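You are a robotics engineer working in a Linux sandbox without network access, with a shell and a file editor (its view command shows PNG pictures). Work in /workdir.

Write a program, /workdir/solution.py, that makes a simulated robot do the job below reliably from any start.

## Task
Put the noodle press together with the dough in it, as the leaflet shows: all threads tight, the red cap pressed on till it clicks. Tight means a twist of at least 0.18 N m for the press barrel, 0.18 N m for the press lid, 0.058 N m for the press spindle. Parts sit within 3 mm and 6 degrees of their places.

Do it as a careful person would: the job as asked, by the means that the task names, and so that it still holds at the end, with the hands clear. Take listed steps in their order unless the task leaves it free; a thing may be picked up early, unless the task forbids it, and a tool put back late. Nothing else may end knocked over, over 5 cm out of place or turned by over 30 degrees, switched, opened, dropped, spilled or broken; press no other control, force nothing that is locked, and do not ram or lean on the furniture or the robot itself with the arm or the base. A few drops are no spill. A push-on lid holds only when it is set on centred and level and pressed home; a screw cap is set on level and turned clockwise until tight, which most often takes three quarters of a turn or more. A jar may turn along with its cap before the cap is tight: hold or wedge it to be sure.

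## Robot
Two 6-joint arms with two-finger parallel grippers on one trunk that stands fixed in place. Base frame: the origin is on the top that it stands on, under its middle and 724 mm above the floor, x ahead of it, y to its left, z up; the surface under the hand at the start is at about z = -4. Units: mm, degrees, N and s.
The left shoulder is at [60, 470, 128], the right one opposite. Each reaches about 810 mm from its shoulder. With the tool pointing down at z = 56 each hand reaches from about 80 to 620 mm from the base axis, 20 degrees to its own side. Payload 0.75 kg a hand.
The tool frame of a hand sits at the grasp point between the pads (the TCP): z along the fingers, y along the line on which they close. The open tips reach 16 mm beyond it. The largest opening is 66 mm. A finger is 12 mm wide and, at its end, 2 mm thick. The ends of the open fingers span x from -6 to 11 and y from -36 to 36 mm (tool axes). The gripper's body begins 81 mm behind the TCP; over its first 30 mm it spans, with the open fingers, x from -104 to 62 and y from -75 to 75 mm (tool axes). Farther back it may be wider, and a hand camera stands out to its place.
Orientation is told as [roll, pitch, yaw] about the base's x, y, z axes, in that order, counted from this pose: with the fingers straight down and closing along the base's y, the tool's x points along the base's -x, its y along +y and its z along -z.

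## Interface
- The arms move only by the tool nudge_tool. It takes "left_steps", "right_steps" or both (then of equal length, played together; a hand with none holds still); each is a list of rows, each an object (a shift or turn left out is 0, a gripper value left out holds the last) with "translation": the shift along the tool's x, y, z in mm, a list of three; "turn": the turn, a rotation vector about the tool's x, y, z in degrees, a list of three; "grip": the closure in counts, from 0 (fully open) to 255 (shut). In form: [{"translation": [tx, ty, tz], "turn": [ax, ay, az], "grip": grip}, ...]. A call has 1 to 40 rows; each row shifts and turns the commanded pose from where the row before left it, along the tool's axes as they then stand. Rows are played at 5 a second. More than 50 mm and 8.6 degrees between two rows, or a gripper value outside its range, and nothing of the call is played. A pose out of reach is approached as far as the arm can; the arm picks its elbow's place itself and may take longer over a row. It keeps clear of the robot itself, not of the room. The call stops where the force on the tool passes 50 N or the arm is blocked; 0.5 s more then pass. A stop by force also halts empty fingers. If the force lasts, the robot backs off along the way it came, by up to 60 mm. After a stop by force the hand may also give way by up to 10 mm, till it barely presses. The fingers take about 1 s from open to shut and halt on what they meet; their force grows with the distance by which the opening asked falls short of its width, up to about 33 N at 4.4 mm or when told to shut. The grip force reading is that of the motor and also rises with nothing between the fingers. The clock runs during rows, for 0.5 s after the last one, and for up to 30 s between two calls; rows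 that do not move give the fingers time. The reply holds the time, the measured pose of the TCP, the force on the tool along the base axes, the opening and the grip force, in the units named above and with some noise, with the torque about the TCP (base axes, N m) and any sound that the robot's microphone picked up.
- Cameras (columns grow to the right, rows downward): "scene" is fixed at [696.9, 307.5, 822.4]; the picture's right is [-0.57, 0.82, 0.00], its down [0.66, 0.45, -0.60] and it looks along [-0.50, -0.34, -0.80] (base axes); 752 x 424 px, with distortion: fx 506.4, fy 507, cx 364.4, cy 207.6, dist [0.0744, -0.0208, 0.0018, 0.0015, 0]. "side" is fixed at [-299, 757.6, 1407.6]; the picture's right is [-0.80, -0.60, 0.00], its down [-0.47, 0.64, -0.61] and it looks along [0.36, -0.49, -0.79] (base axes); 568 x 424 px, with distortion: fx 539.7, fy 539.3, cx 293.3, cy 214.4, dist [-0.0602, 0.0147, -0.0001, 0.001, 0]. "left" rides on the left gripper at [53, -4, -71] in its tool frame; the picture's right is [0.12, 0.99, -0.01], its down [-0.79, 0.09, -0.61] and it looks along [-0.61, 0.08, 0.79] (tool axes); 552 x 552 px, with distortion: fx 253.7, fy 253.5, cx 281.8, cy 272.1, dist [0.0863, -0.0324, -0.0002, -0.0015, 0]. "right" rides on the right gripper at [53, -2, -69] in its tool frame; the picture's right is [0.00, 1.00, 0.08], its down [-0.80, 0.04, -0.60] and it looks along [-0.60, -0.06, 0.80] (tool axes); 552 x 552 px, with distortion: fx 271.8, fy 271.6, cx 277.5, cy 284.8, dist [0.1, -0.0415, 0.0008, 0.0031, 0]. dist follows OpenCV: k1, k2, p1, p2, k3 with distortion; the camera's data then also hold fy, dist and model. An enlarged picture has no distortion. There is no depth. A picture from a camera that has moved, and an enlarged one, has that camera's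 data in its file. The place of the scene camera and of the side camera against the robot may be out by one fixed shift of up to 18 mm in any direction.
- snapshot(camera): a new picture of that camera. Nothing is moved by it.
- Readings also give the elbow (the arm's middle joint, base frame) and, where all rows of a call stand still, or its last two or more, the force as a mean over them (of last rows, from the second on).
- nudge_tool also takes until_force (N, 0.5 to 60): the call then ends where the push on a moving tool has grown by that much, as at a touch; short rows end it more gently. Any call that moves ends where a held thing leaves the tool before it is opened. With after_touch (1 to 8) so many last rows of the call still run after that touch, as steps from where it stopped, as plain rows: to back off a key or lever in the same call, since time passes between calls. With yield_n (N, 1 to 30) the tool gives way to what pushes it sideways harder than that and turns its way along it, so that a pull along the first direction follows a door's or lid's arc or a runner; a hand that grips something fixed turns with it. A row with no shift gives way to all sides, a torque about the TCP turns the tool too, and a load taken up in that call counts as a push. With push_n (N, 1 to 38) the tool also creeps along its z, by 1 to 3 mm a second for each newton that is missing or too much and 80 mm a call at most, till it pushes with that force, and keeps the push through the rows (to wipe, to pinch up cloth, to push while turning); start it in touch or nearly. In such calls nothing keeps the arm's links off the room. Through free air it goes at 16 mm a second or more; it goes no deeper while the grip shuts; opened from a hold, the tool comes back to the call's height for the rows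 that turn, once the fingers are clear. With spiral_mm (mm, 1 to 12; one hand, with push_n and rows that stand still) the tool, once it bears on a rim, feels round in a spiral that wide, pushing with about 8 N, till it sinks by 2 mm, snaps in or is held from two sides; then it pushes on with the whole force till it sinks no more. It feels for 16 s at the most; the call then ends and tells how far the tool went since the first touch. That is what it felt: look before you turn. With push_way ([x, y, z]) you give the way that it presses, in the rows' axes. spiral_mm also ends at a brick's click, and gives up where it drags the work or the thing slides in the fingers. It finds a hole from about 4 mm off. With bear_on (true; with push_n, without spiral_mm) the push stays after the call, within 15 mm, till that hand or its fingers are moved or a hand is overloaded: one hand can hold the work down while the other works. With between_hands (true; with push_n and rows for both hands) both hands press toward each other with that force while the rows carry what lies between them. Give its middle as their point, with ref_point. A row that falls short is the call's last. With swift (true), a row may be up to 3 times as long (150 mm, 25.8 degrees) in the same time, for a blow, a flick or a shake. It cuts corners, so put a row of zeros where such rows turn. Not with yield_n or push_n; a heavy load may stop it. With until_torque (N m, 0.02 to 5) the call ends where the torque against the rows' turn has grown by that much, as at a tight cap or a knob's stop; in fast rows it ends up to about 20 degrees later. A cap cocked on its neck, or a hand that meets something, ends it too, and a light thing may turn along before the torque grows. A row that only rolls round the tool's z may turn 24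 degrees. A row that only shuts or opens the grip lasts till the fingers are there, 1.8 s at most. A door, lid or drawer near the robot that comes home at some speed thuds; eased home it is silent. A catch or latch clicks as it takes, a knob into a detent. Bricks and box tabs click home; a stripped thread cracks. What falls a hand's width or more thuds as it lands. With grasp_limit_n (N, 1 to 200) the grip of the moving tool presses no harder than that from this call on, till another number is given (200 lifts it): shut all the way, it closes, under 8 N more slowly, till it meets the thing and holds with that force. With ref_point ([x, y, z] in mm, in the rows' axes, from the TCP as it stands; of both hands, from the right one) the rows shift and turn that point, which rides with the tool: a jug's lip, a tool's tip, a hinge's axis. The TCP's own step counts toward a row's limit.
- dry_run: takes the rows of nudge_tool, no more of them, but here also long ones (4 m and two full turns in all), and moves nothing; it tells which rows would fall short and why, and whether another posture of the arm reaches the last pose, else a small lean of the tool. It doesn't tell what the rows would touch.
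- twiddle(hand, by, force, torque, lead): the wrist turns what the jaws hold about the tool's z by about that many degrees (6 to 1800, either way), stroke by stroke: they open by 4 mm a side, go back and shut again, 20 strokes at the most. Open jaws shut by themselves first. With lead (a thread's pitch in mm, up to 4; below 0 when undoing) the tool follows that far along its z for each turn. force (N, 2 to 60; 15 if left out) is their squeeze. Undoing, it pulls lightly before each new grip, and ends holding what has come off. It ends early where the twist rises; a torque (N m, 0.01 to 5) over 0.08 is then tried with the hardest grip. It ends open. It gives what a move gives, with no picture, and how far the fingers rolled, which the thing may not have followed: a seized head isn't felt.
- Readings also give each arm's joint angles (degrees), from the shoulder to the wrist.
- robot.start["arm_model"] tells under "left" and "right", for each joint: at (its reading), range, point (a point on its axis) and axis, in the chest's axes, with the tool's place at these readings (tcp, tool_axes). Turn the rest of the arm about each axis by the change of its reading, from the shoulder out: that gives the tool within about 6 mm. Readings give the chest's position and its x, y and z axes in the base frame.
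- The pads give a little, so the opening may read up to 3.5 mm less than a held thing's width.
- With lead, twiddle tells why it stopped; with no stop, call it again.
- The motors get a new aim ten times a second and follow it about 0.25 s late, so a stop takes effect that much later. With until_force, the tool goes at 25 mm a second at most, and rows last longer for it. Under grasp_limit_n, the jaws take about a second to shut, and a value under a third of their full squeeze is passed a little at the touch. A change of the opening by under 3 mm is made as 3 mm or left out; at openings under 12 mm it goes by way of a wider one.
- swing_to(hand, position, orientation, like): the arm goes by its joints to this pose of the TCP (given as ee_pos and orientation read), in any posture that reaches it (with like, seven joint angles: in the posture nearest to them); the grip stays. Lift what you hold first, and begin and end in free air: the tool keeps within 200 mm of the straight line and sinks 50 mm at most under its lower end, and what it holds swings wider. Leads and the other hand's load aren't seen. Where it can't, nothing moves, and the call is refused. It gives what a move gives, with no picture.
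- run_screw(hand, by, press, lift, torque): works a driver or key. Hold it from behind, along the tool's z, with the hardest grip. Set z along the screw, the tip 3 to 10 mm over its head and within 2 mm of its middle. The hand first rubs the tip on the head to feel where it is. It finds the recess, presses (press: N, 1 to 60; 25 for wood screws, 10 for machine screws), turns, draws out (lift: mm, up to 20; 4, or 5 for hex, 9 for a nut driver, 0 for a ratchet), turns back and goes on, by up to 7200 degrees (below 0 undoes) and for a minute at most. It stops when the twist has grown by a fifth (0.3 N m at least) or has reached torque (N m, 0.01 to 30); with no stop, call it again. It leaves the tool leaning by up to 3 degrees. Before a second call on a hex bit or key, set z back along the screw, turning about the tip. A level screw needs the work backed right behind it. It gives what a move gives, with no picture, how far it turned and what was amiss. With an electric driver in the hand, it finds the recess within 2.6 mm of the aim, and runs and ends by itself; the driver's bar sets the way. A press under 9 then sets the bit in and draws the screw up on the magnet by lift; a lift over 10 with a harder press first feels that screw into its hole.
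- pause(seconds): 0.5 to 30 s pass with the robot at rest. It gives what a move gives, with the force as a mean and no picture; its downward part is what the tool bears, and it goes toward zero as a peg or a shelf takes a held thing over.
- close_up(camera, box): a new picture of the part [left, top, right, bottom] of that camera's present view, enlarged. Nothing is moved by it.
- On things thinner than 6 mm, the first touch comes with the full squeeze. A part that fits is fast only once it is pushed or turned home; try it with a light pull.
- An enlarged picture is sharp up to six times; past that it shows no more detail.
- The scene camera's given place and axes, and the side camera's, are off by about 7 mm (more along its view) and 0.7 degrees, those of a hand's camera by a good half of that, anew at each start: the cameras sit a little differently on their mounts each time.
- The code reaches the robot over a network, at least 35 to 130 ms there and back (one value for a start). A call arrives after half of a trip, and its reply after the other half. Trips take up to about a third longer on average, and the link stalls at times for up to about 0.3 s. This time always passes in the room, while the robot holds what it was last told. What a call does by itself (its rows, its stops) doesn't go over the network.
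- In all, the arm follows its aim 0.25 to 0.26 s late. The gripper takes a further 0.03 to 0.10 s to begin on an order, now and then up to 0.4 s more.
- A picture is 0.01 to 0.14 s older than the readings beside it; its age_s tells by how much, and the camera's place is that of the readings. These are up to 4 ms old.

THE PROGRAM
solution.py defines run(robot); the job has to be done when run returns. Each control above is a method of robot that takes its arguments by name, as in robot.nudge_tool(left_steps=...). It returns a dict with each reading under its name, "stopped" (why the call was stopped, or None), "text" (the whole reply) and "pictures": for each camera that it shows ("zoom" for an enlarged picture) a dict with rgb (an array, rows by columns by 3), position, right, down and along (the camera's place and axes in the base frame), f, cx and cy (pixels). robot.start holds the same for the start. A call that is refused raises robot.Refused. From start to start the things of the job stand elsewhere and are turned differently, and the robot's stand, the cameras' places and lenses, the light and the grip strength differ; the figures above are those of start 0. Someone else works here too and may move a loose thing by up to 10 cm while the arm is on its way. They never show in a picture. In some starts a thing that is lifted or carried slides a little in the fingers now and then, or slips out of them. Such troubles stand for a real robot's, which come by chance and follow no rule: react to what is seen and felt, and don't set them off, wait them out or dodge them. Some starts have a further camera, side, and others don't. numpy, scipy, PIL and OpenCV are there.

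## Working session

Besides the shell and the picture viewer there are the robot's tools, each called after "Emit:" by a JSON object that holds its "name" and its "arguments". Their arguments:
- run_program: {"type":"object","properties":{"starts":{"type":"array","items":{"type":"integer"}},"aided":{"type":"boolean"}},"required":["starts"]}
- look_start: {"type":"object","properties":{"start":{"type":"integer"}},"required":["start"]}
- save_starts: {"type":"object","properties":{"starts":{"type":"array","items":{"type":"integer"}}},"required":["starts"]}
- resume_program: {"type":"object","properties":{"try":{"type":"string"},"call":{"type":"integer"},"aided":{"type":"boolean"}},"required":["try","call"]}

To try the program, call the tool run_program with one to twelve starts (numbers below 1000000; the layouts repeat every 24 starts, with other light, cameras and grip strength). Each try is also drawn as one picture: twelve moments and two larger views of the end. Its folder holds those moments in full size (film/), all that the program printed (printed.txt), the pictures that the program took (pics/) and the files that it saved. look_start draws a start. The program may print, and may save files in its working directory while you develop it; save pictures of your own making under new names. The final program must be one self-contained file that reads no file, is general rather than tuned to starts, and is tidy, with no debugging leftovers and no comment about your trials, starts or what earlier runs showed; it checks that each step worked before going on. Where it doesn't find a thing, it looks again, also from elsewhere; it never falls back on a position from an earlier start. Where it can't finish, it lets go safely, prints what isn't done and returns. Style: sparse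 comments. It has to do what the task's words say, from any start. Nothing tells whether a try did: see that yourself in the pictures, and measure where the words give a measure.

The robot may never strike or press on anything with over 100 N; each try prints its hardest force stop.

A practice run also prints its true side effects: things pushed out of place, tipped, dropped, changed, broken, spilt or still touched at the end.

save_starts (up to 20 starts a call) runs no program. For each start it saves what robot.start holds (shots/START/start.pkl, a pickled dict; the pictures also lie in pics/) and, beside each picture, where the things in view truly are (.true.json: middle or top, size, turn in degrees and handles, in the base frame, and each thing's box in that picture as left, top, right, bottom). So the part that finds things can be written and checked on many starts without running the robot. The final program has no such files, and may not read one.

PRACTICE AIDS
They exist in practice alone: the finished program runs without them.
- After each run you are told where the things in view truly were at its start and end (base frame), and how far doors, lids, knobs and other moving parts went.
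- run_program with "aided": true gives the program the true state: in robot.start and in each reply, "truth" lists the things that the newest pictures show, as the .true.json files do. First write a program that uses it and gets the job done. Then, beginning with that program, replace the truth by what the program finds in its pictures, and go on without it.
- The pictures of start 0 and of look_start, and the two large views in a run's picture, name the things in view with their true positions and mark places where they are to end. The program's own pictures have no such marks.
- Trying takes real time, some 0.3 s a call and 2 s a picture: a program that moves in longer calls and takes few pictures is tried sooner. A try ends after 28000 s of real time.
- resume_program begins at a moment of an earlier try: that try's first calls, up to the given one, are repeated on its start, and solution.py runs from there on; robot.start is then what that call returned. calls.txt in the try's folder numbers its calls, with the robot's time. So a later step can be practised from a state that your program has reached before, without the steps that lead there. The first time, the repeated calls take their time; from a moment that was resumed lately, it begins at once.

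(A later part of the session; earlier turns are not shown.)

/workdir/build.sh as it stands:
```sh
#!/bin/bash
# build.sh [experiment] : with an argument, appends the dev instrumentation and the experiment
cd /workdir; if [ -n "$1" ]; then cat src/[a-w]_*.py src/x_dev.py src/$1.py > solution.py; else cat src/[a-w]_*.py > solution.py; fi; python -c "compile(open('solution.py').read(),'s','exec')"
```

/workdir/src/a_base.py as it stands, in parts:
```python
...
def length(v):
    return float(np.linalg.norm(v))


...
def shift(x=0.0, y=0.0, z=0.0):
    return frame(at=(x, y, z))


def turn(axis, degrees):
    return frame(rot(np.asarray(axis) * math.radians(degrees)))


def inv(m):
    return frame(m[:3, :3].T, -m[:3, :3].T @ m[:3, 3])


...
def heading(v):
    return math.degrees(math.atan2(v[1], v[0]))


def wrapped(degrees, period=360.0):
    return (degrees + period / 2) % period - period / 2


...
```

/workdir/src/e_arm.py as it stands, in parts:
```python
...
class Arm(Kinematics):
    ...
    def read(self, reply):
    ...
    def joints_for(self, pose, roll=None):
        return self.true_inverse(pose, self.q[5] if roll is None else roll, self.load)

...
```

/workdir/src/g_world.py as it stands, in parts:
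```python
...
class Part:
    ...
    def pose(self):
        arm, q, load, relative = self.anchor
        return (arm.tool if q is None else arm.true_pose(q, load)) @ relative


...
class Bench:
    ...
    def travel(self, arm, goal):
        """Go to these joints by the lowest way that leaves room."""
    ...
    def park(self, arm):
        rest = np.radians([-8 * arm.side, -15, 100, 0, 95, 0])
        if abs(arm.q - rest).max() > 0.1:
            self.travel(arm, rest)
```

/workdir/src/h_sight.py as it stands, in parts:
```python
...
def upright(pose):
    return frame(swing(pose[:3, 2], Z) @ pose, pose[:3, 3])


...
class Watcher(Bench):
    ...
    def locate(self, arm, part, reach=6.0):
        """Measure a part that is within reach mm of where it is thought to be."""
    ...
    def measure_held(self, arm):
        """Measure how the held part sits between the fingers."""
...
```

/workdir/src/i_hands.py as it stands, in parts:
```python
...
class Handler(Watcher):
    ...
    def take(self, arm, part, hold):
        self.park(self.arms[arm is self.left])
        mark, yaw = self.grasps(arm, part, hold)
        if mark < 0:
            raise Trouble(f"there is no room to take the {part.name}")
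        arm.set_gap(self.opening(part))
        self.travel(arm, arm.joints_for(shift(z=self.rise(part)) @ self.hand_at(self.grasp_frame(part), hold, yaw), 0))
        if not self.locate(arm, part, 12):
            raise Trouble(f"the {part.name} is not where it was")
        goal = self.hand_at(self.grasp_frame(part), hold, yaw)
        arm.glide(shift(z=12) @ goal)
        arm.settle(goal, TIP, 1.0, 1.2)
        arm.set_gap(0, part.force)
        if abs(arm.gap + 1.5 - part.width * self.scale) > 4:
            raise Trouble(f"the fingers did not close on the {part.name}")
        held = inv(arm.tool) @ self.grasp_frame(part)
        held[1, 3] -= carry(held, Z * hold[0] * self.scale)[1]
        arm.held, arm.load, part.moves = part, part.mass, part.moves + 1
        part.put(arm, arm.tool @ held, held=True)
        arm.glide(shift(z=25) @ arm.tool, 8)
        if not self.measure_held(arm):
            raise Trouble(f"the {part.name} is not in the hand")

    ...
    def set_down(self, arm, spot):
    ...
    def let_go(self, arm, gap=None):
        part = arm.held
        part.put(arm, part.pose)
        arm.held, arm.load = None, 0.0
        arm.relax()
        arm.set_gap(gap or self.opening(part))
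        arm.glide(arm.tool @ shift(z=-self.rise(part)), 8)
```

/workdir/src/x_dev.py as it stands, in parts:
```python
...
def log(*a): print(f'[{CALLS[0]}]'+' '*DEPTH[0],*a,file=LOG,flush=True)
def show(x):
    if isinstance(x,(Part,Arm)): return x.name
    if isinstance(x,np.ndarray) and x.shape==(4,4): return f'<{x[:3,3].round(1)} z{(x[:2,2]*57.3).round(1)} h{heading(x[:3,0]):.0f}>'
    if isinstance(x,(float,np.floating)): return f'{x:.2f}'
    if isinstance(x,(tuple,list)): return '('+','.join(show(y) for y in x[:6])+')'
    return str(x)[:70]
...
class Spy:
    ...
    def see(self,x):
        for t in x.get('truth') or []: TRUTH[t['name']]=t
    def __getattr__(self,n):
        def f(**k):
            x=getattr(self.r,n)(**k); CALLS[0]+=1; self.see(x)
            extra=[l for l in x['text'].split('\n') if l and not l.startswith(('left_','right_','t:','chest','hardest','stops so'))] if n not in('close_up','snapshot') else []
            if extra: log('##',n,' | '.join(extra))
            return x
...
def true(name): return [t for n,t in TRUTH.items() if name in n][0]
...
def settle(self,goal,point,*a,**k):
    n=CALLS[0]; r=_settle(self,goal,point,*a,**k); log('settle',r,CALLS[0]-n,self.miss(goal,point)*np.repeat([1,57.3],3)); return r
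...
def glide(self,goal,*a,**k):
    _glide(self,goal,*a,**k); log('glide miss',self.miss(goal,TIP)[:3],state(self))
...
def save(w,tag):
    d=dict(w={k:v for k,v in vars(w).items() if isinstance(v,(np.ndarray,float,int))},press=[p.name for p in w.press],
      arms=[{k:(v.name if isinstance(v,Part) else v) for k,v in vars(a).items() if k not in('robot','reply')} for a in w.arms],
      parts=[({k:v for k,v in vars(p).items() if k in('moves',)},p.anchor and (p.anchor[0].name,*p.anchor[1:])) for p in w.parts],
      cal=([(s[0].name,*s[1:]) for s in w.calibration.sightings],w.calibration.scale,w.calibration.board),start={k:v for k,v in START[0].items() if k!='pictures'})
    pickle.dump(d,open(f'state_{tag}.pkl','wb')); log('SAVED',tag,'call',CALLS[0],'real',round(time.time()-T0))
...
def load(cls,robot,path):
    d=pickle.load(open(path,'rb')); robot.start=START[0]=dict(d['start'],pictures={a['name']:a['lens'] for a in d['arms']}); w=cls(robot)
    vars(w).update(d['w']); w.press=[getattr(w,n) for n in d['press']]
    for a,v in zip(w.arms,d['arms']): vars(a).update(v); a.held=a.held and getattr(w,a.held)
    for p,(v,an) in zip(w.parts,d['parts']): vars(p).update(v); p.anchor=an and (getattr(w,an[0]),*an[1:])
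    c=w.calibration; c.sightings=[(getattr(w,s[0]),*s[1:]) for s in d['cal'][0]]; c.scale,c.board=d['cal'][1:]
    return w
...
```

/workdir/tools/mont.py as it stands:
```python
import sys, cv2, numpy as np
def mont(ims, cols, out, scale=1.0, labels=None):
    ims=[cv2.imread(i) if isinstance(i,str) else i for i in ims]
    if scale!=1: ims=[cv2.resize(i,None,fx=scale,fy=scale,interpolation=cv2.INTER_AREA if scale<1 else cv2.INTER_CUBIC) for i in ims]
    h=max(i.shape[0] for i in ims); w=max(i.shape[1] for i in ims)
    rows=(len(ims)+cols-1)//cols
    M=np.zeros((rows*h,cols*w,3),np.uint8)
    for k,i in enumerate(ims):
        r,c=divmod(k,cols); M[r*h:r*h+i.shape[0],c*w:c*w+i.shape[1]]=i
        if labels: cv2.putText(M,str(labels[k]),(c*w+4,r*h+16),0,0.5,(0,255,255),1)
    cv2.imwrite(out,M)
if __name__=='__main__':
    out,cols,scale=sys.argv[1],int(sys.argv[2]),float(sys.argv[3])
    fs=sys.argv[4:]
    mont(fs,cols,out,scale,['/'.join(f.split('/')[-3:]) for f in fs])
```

Emit:
{"name": "run_program", "arguments": {"starts": [9], "aided": true}}

```text
start 9: the program crashed; ended at 142 s after 76 calls; force stops 0; side effects: none; picture: runs/010_start9/film.png
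truly, at the start (base frame, mm): noodle press stand middle [397.0, -45.0, 46.0], turned -43.0 degrees; brass noodle die middle [202.0, 263.0, 15.0], turned -21.0 degrees; noodle dough middle [397.0, 318.0, 34.0], turned 41.0 degrees; white piston middle [202.0, 98.0, 23.0], turned 48.0 degrees; black cross handle middle [301.0, -297.0, 24.0], turned 89.0 degrees; press barrel middle [331.0, 239.0, 38.0], turned 65.0 degrees; press lid middle [435.0, -215.0, 25.0], turned -151.0 degrees; press spindle middle [445.0, -285.0, 54.0], turned 91.0 degrees; red end cap middle [220.0, -252.0, 18.0], turned -74.0 degrees; beech board middle [342.0, -54.0, 15.0], turned -86.0 degrees; noodle press leaflet middle [621.0, -53.0, 132.0], turned -88.0 degrees
truly, at the end (base frame, mm): noodle press stand middle [327.0, -109.0, 46.0], turned -40.0 degrees; brass noodle die middle [242.0, -1.0, 15.0], turned -21.0 degrees; noodle dough middle [397.0, 318.0, 34.0], turned 41.0 degrees; white piston middle [202.0, 98.0, 23.0], turned 48.0 degrees; black cross handle middle [301.0, -297.0, 24.0], turned 89.0 degrees; press barrel middle [351.0, 230.0, 38.0], turned -21.0 degrees; press lid middle [435.0, -215.0, 25.0], turned -151.0 degrees; press spindle middle [445.0, -285.0, 54.0], turned 91.0 degrees; red end cap middle [220.0, -252.0, 18.0], turned -74.0 degrees; beech board middle [342.0, -54.0, 15.0], turned -86.0 degrees; napkin middle [643.0, 412.0, 20.0], its own corners [[605.0, 294.0, 8.0], [638.0, 375.0, -1.0], [674.0, 504.0, -1.0], [593.0, 385.0, 25.0]], 17% lying open; noodle press leaflet middle [621.0, -53.0, 132.0], turned -88.0 degrees
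/workdir/runs/010_start9 True
Traceback (most recent call last):
  File "solution.py", line 1155, in run
    w.take(w.left,w.barrel,max(best)[1]); w.set_down(w.left,spot); w.locate(w.left,w.barrel); w.park(w.left); save(w,'barrel')
    ~~~~~~^^^^^^^^^^^^^^^^^^^^^^^^^^^^^^
  File "solution.py", line 1068, in g
    try: r=f(self,*a,**k)
           ~^^^^^^^^^^^^^
  File "solution.py", line 1011, in take
    raise Trouble(f"the {part.name} is not where it was")
<run_path>.Trouble: the barrel is not where it was
```

```bash
cd /workdir
grep -v grasps runs/010_start9/log.txt | cut -c1-190; python tools/mont.py v/a.jpg 5 0.55 $(ls runs/010_start9/o*.jpg | tail -10)
```

```text
[1] ## nudge_tool left joints allow a turn about the tool's z of: [170.0, -170.0]
[2] ## nudge_tool left joints allow a turn about the tool's z of: [170.0, -170.0]
[2] gap (24.00) <[354.5 263.  226.6] z[-0.1  0.1] h145> F[5.7, -5.11, 2.38] M[0.08, 0.01, 0.06] gap 23.7 0.0N
[4] ## nudge_tool left joints allow a turn about the tool's z of: [170.0, -170.0]
[4] gap (66.00) <[354.5 263.  226.6] z[-0.1  0.1] h145> F[5.33, -4.57, 2.11] M[0.06, 0.0, 0.08] gap 66.0 0.2N
[6] ## nudge_tool left joints allow a turn about the tool's z of: [170.0, -170.0]
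[7] ## nudge_tool right joints allow a turn about the tool's z of: [170.0, -170.0]
[8] ## nudge_tool right joints allow a turn about the tool's z of: [170.0, -170.0]
[8] gap (24.00) <[ 353.8 -263.3  226. ] z[-0.2 -0.2] h-145> F[5.07, 4.6, 1.77] M[0.04, 0.02, -0.09] gap 24.3 0.0N
[10] ## nudge_tool right joints allow a turn about the tool's z of: [170.0, -170.0]
[10] gap (66.00) <[ 353.8 -263.3  226. ] z[-0.2 -0.2] h-145> F[4.95, 4.65, 1.62] M[-0.01, 0.14, -0.11] gap 66.0 0.1N
[12] ## nudge_tool right joints allow a turn about the tool's z of: [170.0, -170.0]
[13] ## nudge_tool left joints allow a turn about the tool's z of: [80.0, -260.0]
[13] locate left die 45
[14]  fit s=0.88 n=220 [ 0.52  0.09  2.38 -0.28  0.49 -0.  ] <[202.5 260.8  12.6] z[0.5 0.3] h-21>
[14]  -> locate True
[15] ## nudge_tool left joints allow a turn about the tool's z of: [140.0, -200.0]
[15] locate left die 20
[16]  fit s=0.93 n=300 [-0.02 -1.08 -1.3  -0.12 -0.64  0.  ] <[204.9 263.1   9.1] z[-0.6  0.1] h-21>
[16]  -> locate True
[17] ## nudge_tool left joints allow a turn about the tool's z of: [200.0, -140.0]
[17] locate left die 20
[18]  fit s=0.92 n=300 [ 0.42 -0.25 -0.74  0.27 -0.5   0.  ] <[202.1 263.8   8.8] z[-0.5 -0.3] h-21>
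[18]  -> locate True
[19] ## nudge_tool left joints allow a turn about the tool's z of: [260.0, -80.0]
[19] locate left die 20
[20]  fit s=0.92 n=300 [-0.26  0.14 -0.15  0.35 -0.13  0.  ] <[200.8 263.5   8.8] z[-0.1 -0.4] h-21>
[20]  -> locate True
[21] ## nudge_tool left joints allow a turn about the tool's z of: [110.0, -230.0]
[21] locate left piston 45
[22]  fit s=0.73 n=270 [-1.03 -1.06 -1.39 -0.06  0.22  0.  ] <[201.1  97.7   7.8] z[0.2 0.1] h49>
[22]  -> locate True
[23] ## nudge_tool left joints allow a turn about the tool's z of: [230.0, -110.0]
[23] locate left piston 45
[24]  fit s=0.74 n=268 [ 0.51  0.1  -0.27  0.15 -0.21  0.  ] <[201.6  99.    9.3] z[-0.2 -0.2] h49>
[24]  -> locate True
[25] ## nudge_tool left joints allow a turn about the tool's z of: [170.0, -170.0]
[26] ## nudge_tool right joints allow a turn about the tool's z of: [80.0, -260.0]
[26] locate right stand 45
[27]  fit s=0.74 n=775 [-0.06 -0.34 -2.21  0.39 -1.96 -0.  ] <[402.7 -38.3   8.5] z[-2.  -0.4] h-43>
[27]  -> locate True
[28] ## nudge_tool right joints allow a turn about the tool's z of: [140.0, -200.0]
[28] locate right stand 20
[29]  fit s=0.74 n=860 [-0.71  0.27  0.15  0.12 -0.34 -0.  ] <[389.9 -40.9   8.8] z[-0.3 -0.1] h-43>
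[29]  -> locate True
[30] ## nudge_tool right joints allow a turn about the tool's z of: [200.0, -140.0]
[30] locate right stand 20
[31]  fit s=0.74 n=863 [-0.2   0.14  0.63  0.13 -0.26 -0.  ] <[388.8 -41.6   9.3] z[-0.3 -0.1] h-43>
[31]  -> locate True
[32] ## nudge_tool right joints allow a turn about the tool's z of: [260.0, -80.0]
[32] locate right stand 20
[33]  fit s=0.74 n=898 [-0.27 -0.06  0.04  0.11 -0.08 -0.  ] <[387.8 -42.1   9.2] z[-0.1 -0.1] h-43>
[33]  -> locate True
[34] ## nudge_tool right joints allow a turn about the tool's z of: [110.0, -230.0]
[34] locate right lid 45
[35]  fit s=0.81 n=360 [-0.1  -0.5  -2.43  0.01 -0.07  0.  ] <[ 426.6 -211.6   11. ] z[-0.1 -0. ] h-151>
[35]  -> locate True
[36] ## nudge_tool right joints allow a turn about the tool's z of: [230.0, -110.0]
[36] locate right lid 45
[37]  fit s=0.75 n=360 [-0.19 -0.04  1.76  0.36 -0.02 -0.  ] <[ 426.5 -211.    12. ] z[-0.  -0.4] h-151>
[37]  -> locate True
[38] ## nudge_tool right joints allow a turn about the tool's z of: [170.0, -170.0]
[38] scale 0.9522636697578422 0.9560975609756097 level 11.584789739518852 [10.0, 81.0]
[38] SAVED cal call 38 real 65
[38] take right stand (65.50,0,0)
[39]  ## nudge_tool right joints allow a turn about the tool's z of: [170.0, -170.0]
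[39]  gap (66.00) <[ 328.5 -426.1  259.7] z[-2.1  1.1] h-171> F[6.73, 1.78, 3.18] M[0.04, -0.08, 0.09] gap 66.0 0.1N
[40]  ## nudge_tool right joints allow a turn about the tool's z of: [180.0, -170.0]
[40]  locate right stand 12
[41]   fit s=0.72 n=881 [-0.52 -0.44  3.58 -0.04 -0.04 -0.  ] <[388.5 -42.   11.8] z[-0.  0.] h-43>
[41]   -> locate True
[42]  ## nudge_tool right joints allow a turn about the tool's z of: [180.0, -170.0]
[42]  glide miss [-0.06  1.68  5.69] <[391.1 -40.2  94.7] z[-0.5 -0.5] h-123> F[-2.9, -2.2, 1.6] M[-0.01, 0.07, -0.14] gap 66.0 0.1N
[43]  ## nudge_tool right joints allow a turn about the tool's z of: [180.0, -170.0]
[43]  glide miss [-1.46 -0.4  -0.21] <[392.3 -38.3  88.6] z[-0.1  0.1] h-123> F[10.6, 12.9, 0.3] M[-0.05, 0.14, 0.05] gap 66.0 0.0N
[44]  ## nudge_tool right joints allow a turn about the tool's z of: [180.0, -170.0]
[44]  glide miss [-1.15  0.23  0.77] <[392.  -38.9  96.6] z[-0.1 -0.1] h-123> F[1.3, 1.2, -4.2] M[0.13, 0.01, 0.06] gap 66.0 0.1N
[45]  ## nudge_tool right joints allow a turn about the tool's z of: [180.0, -170.0]
[45]  glide miss [-1.11  0.27 -1.85] <[391.9 -39.   90.3] z[0.2 0.3] h-123> F[9.7, 10.1, 0.8] M[-0.03, 0.09, 0.03] gap 66.0 0.0N
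[46]  ## nudge_tool right joints allow a turn about the tool's z of: [180.0, -170.0]
[46]  glide miss [-1.45 -0.44 -1.44] <[392.2 -38.3  98.9] z[0.3 0.4] h-123> F[-6.0, -7.6, -2.3] M[0.08, -0.02, -0.11] gap 66.0 0.0N
[47]  ## nudge_tool right joints allow a turn about the tool's z of: [180.0, -170.0]
[47]  glide miss [-0.81  0.02 -1.08] <[391.6 -38.8  89.5] z[0.2 0.3] h-123> F[2.2, 0.3, 3.4] M[-0.06, 0.1, 0.1] gap 66.0 0.1N
[47]  settle True 5 [-0.81  0.02 -1.08 -0.3   0.21  0.08]
[48]  ## nudge_tool right joints allow a turn about the tool's z of: [180.0, -170.0]
[48]  gap (0,200) <[390.8 -39.4  88.3] z[-0.  0.] h-123> F[0.44, -1.11, 3.39] M[0.09, 0.28, 0.14] gap 49.7 31.5N
[49]  ## nudge_tool right joints allow a turn about the tool's z of: [180.0, -170.0]
[49]  glide miss [0.87 1.37 4.01] <[390.2 -40.4 109.8] z[-0.3 -0.6] h-123> F[-3.9, -6.8, -12.7] M[0.12, -0.08, 0.13] gap 49.7 31.5N
[50]  fit s=0.69 n=749 [ 0.03  0.06 -0.05  0.17 -0.23 -0.  ] <[388.6 -42.8  32.6] z[-0.   0.4] h-43>
[50]  held True <[ 2.2 -0.2 77.3] z[0.2 0.2] h-80>
[50] set_down right (320,-105,10.91)
[51]  ## nudge_tool right joints allow a turn about the tool's z of: [180.0, -170.0]
[52]  ## nudge_tool right joints allow a turn about the tool's z of: [180.0, -160.0]
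[52]  glide miss [ 0.67 -0.28 -0.68] <[ 320.7 -102.6   96.9] z[-0.4 -0.2] h-120> F[-1.1, 1.4, -5.3] M[-0.1, -0.06, -0.07] gap 49.7 32.7N
[53]  ## nudge_tool right joints allow a turn about the tool's z of: [180.0, -170.0]
[53]  glide miss [-0.57 -0.18 -2.93] <[ 321.9 -102.7   88.1] z[-0.4 -0.2] h-120> F[2.1, 3.5, 3.9] M[-0.46, -0.2, -0.01] gap 49.7 31.8N
[53]  let_go right
[54]   ## nudge_tool right joints allow a turn about the tool's z of: [180.0, -170.0]
[55]   ## nudge_tool right joints allow a turn about the tool's z of: [180.0, -170.0]
[55]   gap (66.00) <[ 321.  -102.7   89. ] z[-0.7 -0.2] h-120> F[-1.27, -1.51, -4.11] M[0.09, 0.01, -0.03] gap 65.7 0.1N
[56]   ## nudge_tool right joints allow a turn about the tool's z of: [180.0, -170.0]
[56]   glide miss [ 0.14 -2.07 -4.89] <[ 321.2 -100.6  127.4] z[-0.4  0.4] h-120> F[-0.5, 0.8, -4.3] M[0.09, -0.03, 0.07] gap 65.7 0.0N
[56] locate right stand
[57]  fit s=0.72 n=941 [-0.38  0.14 -0.19 -0.21 -0.03  0.  ] <[ 319.2 -105.9   10.6] z[-0.   0.2] h-40>
[57]  -> locate True
[57] SAVED stand call 57 real 97
[57] take left die (4.50,0,0)
[58]  ## nudge_tool right joints allow a turn about the tool's z of: [170.0, -170.0]
[59]  ## nudge_tool left joints allow a turn about the tool's z of: [170.0, -170.0]
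[59]  gap (59.67) <[333.2 430.8 258.2] z[-0.1  0. ] h173> F[6.78, -2.17, 4.32] M[0.04, 0.09, 0.11] gap 60.1 0.1N
[60]  ## nudge_tool left joints allow a turn about the tool's z of: [170.0, -180.0]
[60]  locate left die 12
[61]   fit s=0.92 n=304 [-0.93  1.08  2.28 -0.1  -0.14 -0.  ] <[200.3 263.4  10.8] z[-0.1  0.1] h-20>
[61]   -> locate True
[62]  ## nudge_tool left joints allow a turn about the tool's z of: [170.0, -180.0]
[62]  glide miss [ 0.68 -0.02 -0.22] <[201.3 260.5  42.8] z[0.1 0.1] h120> F[-0.2, -1.9, 3.4] M[0.07, 0.06, 0.1] gap 60.1 0.0N
[63]  ## nudge_tool left joints allow a turn about the tool's z of: [170.0, -180.0]
[63]  glide miss [ 0.05 -0.18 -0.32] <[201.9 260.7  30.9] z[0.1 0.1] h120> F[0.2, -0.8, 3.4] M[0.06, 0.07, 0.07] gap 60.1 0.0N
[63]  settle True 1 [ 0.05 -0.18 -0.32 -0.07  0.07 -0.17]
[64]  ## nudge_tool left joints allow a turn about the tool's z of: [170.0, -180.0]
[64]  gap (0,200) <[202.2 260.8  30.3] z[-0.1  0.1] h120> F[0.31, -2.39, 4.35] M[0.12, 0.05, 0.02] gap 42.4 31.5N
[65]  ## nudge_tool left joints allow a turn about the tool's z of: [170.0, -180.0]
[65]  glide miss [ 0.74 -1.04  1.92] <[201.5 261.8  53.4] z[-0.3  0.4] h120> F[-1.2, 0.8, -6.3] M[-0.08, -0.06, -0.11] gap 42.4 32.0N
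[66]  fit s=0.88 n=257 [-0.59 -0.38  0.34  0.14 -0.09  0.  ] <[200.  263.7  34.1] z[ 0.2 -0.1] h-20>
[66]  held True <[ 2.2 -0.4 19.3] z[0.2 0.1] h140>
[66] set_down left (240,0,11.29)
[67]  ## nudge_tool left joints allow a turn about the tool's z of: [180.0, -160.0]
[68]  ## nudge_tool left joints allow a turn about the tool's z of: [180.0, -160.0]
[68]  glide miss [-0.9  -0.02 -0.97] <[242.3  -1.8  39.6] z[0.  0.2] h120> F[2.3, -1.5, 1.5] M[0.08, 0.1, -0.07] gap 42.4 31.7N
[69]  ## nudge_tool left joints allow a turn about the tool's z of: [180.0, -160.0]
[69]  glide miss [-0.75  0.32 -2.99] <[242.2  -2.1  30.6] z[0.1 0. ] h120> F[3.3, -4.3, 5.7] M[0.19, 0.15, -0.08] gap 42.4 32.2N
[69]  let_go left
[70]   ## nudge_tool left joints allow a turn about the tool's z of: [180.0, -160.0]
[71]   ## nudge_tool left joints allow a turn about the tool's z of: [180.0, -160.0]
[71]   gap (59.67) <[242.3  -2.5  30.6] z[ 0.1 -0.1] h120> F[1.0, -2.16, -0.82] M[0.05, -0.08, -0.02] gap 59.4 0.0N
[72]   ## nudge_tool left joints allow a turn about the tool's z of: [180.0, -160.0]
[72]   glide miss [ 0.06 -0.59  2.37] <[242.2  -1.9  58.7] z[0.  0.1] h120> F[-0.1, 1.0, -4.8] M[-0.07, -0.1, -0.01] gap 59.4 0.1N
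[72] locate left die
[73]  fit s=0.91 n=305 [ 0.26  0.05 -0.08  0.04  0.08  0.  ] <[241.   -0.3  11.2] z[ 0.1 -0. ] h-20>
[73]  -> locate True
[73] SAVED die call 73 real 126
[73] (50, 60, 10) 3.063410669733987 -12.603106553675067 [-78.28  60.12  42.76  52.79 106.68  64.34]
[73] (50, -60, 10) 3.3337784822395364 13.769596545401065 [-41.26  44.24  72.91 -59.46  83.49 118.53]
[73] (50, 70, 10) 15.204603896834616 -33.08244914004327 [-81.98  49.62  70.45  66.82  89.76  58.42]
[73] (50, -70, 10) 15.950882218716012 0.3670739817950699 [ -81.76   48.93   70.61   66.93   89.79 -121.01]
[73] (50, 80, 10) 15.5172864563876 -50.835226518460786 [-82.91  53.97  69.25  74.52  95.02  55.54]
[73] (50, -80, 10) 15.620274957350095 -11.673561817682167 [ -41.54   33.83  111.24 -111.11   64.05  147.99]
[73] (60, 60, 10) 2.645284217388498 -4.668684546537699 [-42.94  58.01  45.07 -53.21 105.58 -63.56]
[73] (60, -60, 10) 10.16672299332958 14.936779816971994 [-41.26  43.33  72.63 -59.35  84.09 117.5 ]
[73] (60, 70, 10) 15.172847607706133 -24.39193376382833 [-81.98  48.59  70.43  66.82  90.17  59.38]
[73] (60, -70, 10) 15.985660338832108 8.230818536087884 [-39.57  47.02  72.35 -67.56  88.77 121.77]
[73] (60, 80, 10) 15.480463753886735 -42.08271707868592 [-82.91  52.83  69.47  74.6   95.27  56.43]
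[73] (60, -80, 10) 15.657730217476466 -4.103269745824589 [ -41.54   32.35  111.39 -110.5    63.58  146.61]
[73] take left barrel (60,-60,10)
[74]  ## nudge_tool left joints allow a turn about the tool's z of: [180.0, -160.0]
[74]  gap (66.00) <[242.3  -2.3  60.3] z[0.1 0.1] h120> F[-0.47, 1.5, -5.0] M[-0.08, -0.04, 0.0] gap 66.0 0.0N
[75]  ## nudge_tool left joints allow a turn about the tool's z of: [240.0, -110.0]
[75]  locate left barrel 12
[76]   fit s=0.20 n=469 [ 0.68 -0.48 -0.37  1.18 -0.5   0.66] <[324.5 192.2  38.9] z[23.  52.5] h-123>
[76]   -> locate False
[76]  !! the barrel is not where it was
```

View /workdir/v/a.jpg

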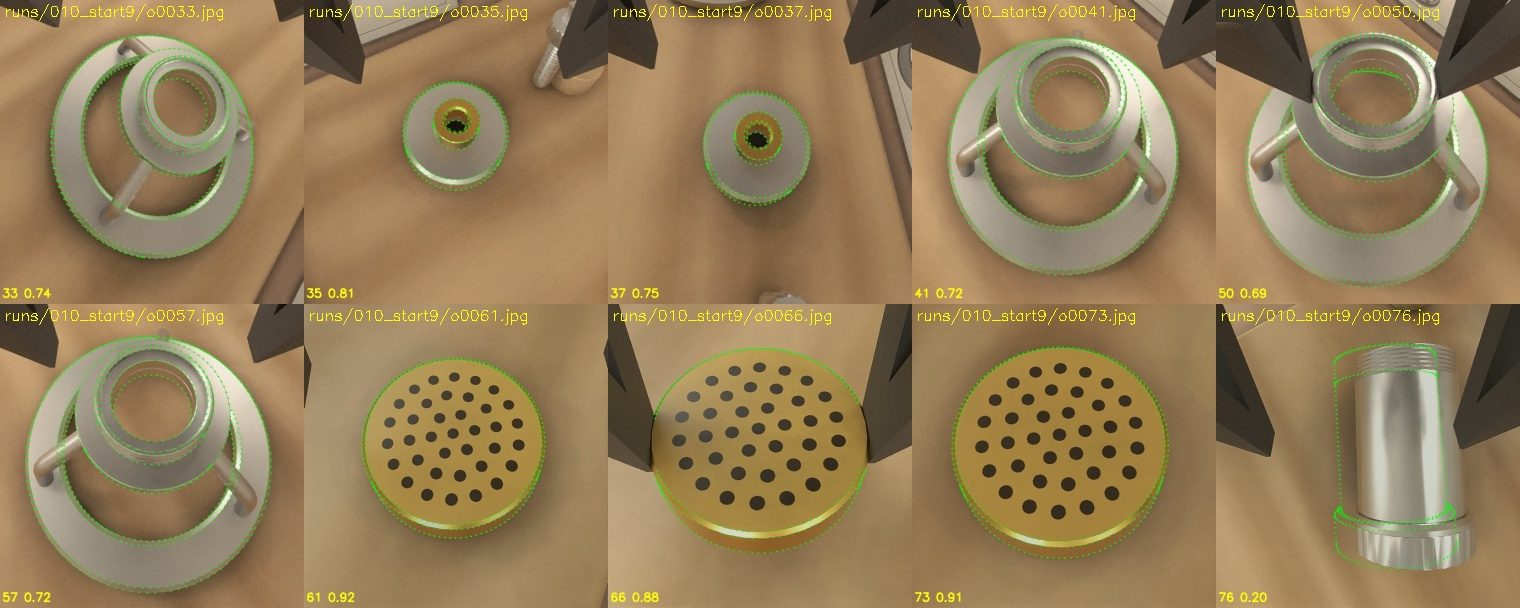

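```bash
cd /workdir && python - <<'E'
import sys,glob,cv2; sys.path.insert(0,'tools')
from mont import mont
fs=sorted(glob.glob('runs/010_start9/film/*.png')); ims=[cv2.imread(f) for f in fs]; print(ims[0].shape)
mont(ims,4,'v/a.jpg',.6,[f[-10:] for f in fs])
E
```

```text
(400, 640, 3)
```

View /workdir/v/a.jpg

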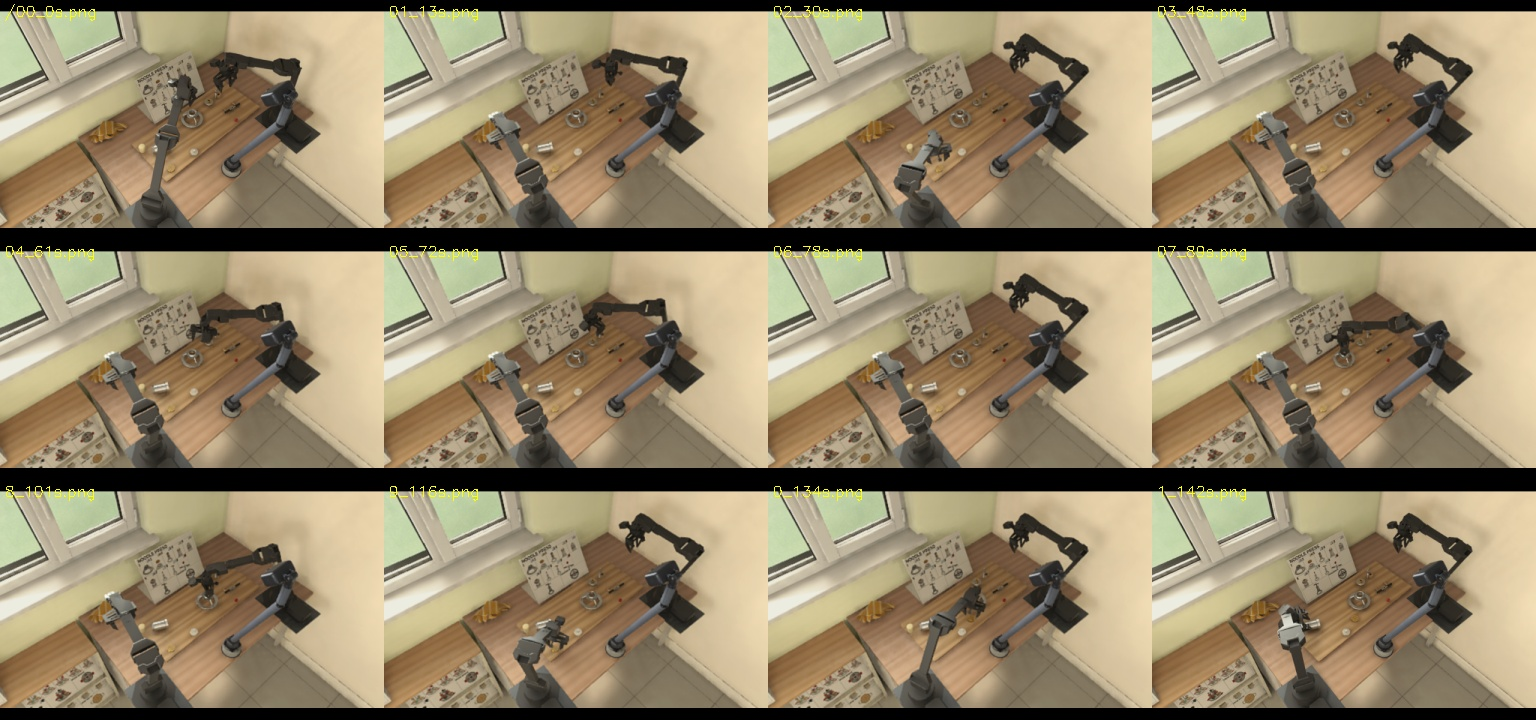

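```bash
cd /workdir && python - <<'E'
s=open('src/x_dev.py').read()
s=s.replace("'hardest','stops so'))","'hardest','stops so','left joints','right joints'))")
s=s.replace("        for t in x.get('truth') or []: TRUTH[t['name']]=t","""        for t in x.get('truth') or []:
            o=TRUTH.get(t['name']); TRUTH[t['name']]=t
            if o and t['name']!='napkin' and (length(np.subtract(o['centre'],t['centre']))>1.5 or abs(wrapped(o['yaw']-t['yaw']))>2 or abs(o['tilt']-t['tilt'])>1): log('TRUE',t['name'].split()[-1],t['centre'],t['yaw'],t['tilt'],{k:v for k,v in t.items() if k not in('name','centre','size','yaw','tilt','foot_top_z','box')} or '')""")
open('src/x_dev.py','w').write(s)
s=open('src/i_hands.py').read()
s=s.replace("if not self.locate(arm, part, 12):","if not self.locate(arm, part, 12) and not self.locate(arm, part, 40):")
open('src/i_hands.py','w').write(s)
E
cat > src/x5.py <<'E'
def run(robot):
    w=load(Handler,Spy(robot),'/workdir/runs/010_start9/state_die.pkl'); CALLS[0]=73; r=w.left.robot
    r.snapshot(camera='scene'); log(true('barrel'))
    spot=(315,15,w.level)
    w.take(w.left,w.barrel,(60,-60,10)); w.set_down(w.left,spot); w.locate(w.left,w.barrel); w.park(w.left); save(w,'barrel')
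    a=w.right
    def insert(p,push):
        w.take(a,p,(p.tips,0,0)); save(w,'held'+p.name)
        def goal(z,yaw):
            m=upright(w.stand.pose)@shift(z=p.seat*w.scale+z)@inv(inv(a.tool)@p.pose); c=shift(*w.stand.pose[:3,3])
            return c@turn(Z,yaw-heading(m[:3,0]))@inv(c)@m
        y=-125+(120 if p is w.barrel else 0); depth=12 if p is w.barrel else 4
        w.travel(a,a.joints_for(goal(depth+40,y)@shift(x=-30),0)); w.locate(a,w.stand); w.measure_held(a)
        a.glide(goal(depth+14,y)); a.settle(goal(depth+4,y),(inv(a.tool)@p.pose)[:3,3],.7,2); w.locate(a,w.stand,2); log('rel',show(inv(w.stand.pose)@p.pose))
        a.glide(goal(-push,y),3,free=False); log('rel',show(inv(w.stand.pose)@p.pose),p.seat*w.scale); w.locate(a,w.stand,2); w.measure_held(a); log('rel',show(inv(w.stand.pose)@p.pose))
    insert(w.die,3); w.let_go(a); w.press.append(w.die); w.locate(a,w.stand,2); w.locate(a,w.die,2); log('rel',show(inv(w.stand.pose)@w.die.pose)); save(w,'diein')
    insert(w.barrel,-4); save(w,'barrelon')
E
./build.sh x5
```

```text
(no output)
```

Emit:
{"name": "resume_program", "arguments": {"try": "010_start9", "call": 73, "aided": true}}

```text
start 9: the program ran to its end; ended at 236 s after 67 calls; force stops 0; side effects: np barrel is still touched; picture: runs/011_start9/film.png
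truly, at the start (base frame, mm): noodle press stand middle [397.0, -45.0, 46.0], turned -43.0 degrees; brass noodle die middle [202.0, 263.0, 15.0], turned -21.0 degrees; noodle dough middle [397.0, 318.0, 34.0], turned 41.0 degrees; white piston middle [202.0, 98.0, 23.0], turned 48.0 degrees; black cross handle middle [301.0, -297.0, 24.0], turned 89.0 degrees; press barrel middle [331.0, 239.0, 38.0], turned 65.0 degrees; press lid middle [435.0, -215.0, 25.0], turned -151.0 degrees; press spindle middle [445.0, -285.0, 54.0], turned 91.0 degrees; red end cap middle [220.0, -252.0, 18.0], turned -74.0 degrees; beech board middle [342.0, -54.0, 15.0], turned -86.0 degrees; noodle press leaflet middle [621.0, -53.0, 132.0], turned -88.0 degrees
truly, at the end (base frame, mm): noodle press stand middle [327.0, -109.0, 46.0], turned -40.0 degrees; brass noodle die middle [328.0, -109.0, 82.0], turned 15.0 degrees; noodle dough middle [397.0, 318.0, 34.0], turned 41.0 degrees; white piston middle [202.0, 98.0, 23.0], turned 48.0 degrees; black cross handle middle [301.0, -297.0, 24.0], turned 89.0 degrees; press barrel middle [327.0, -109.0, 122.0], turned -154.0 degrees; press lid middle [435.0, -215.0, 25.0], turned -151.0 degrees; press spindle middle [445.0, -285.0, 54.0], turned 91.0 degrees; red end cap middle [220.0, -252.0, 18.0], turned -74.0 degrees; beech board middle [342.0, -54.0, 15.0], turned -86.0 degrees; noodle press leaflet middle [621.0, -53.0, 132.0], turned -88.0 degrees; napkin middle [643.0, 412.0, 20.0], its own corners [[605.0, 294.0, 8.0], [638.0, 375.0, -1.0], [674.0, 504.0, -1.0], [593.0, 385.0, 25.0]], 17% lying open
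```

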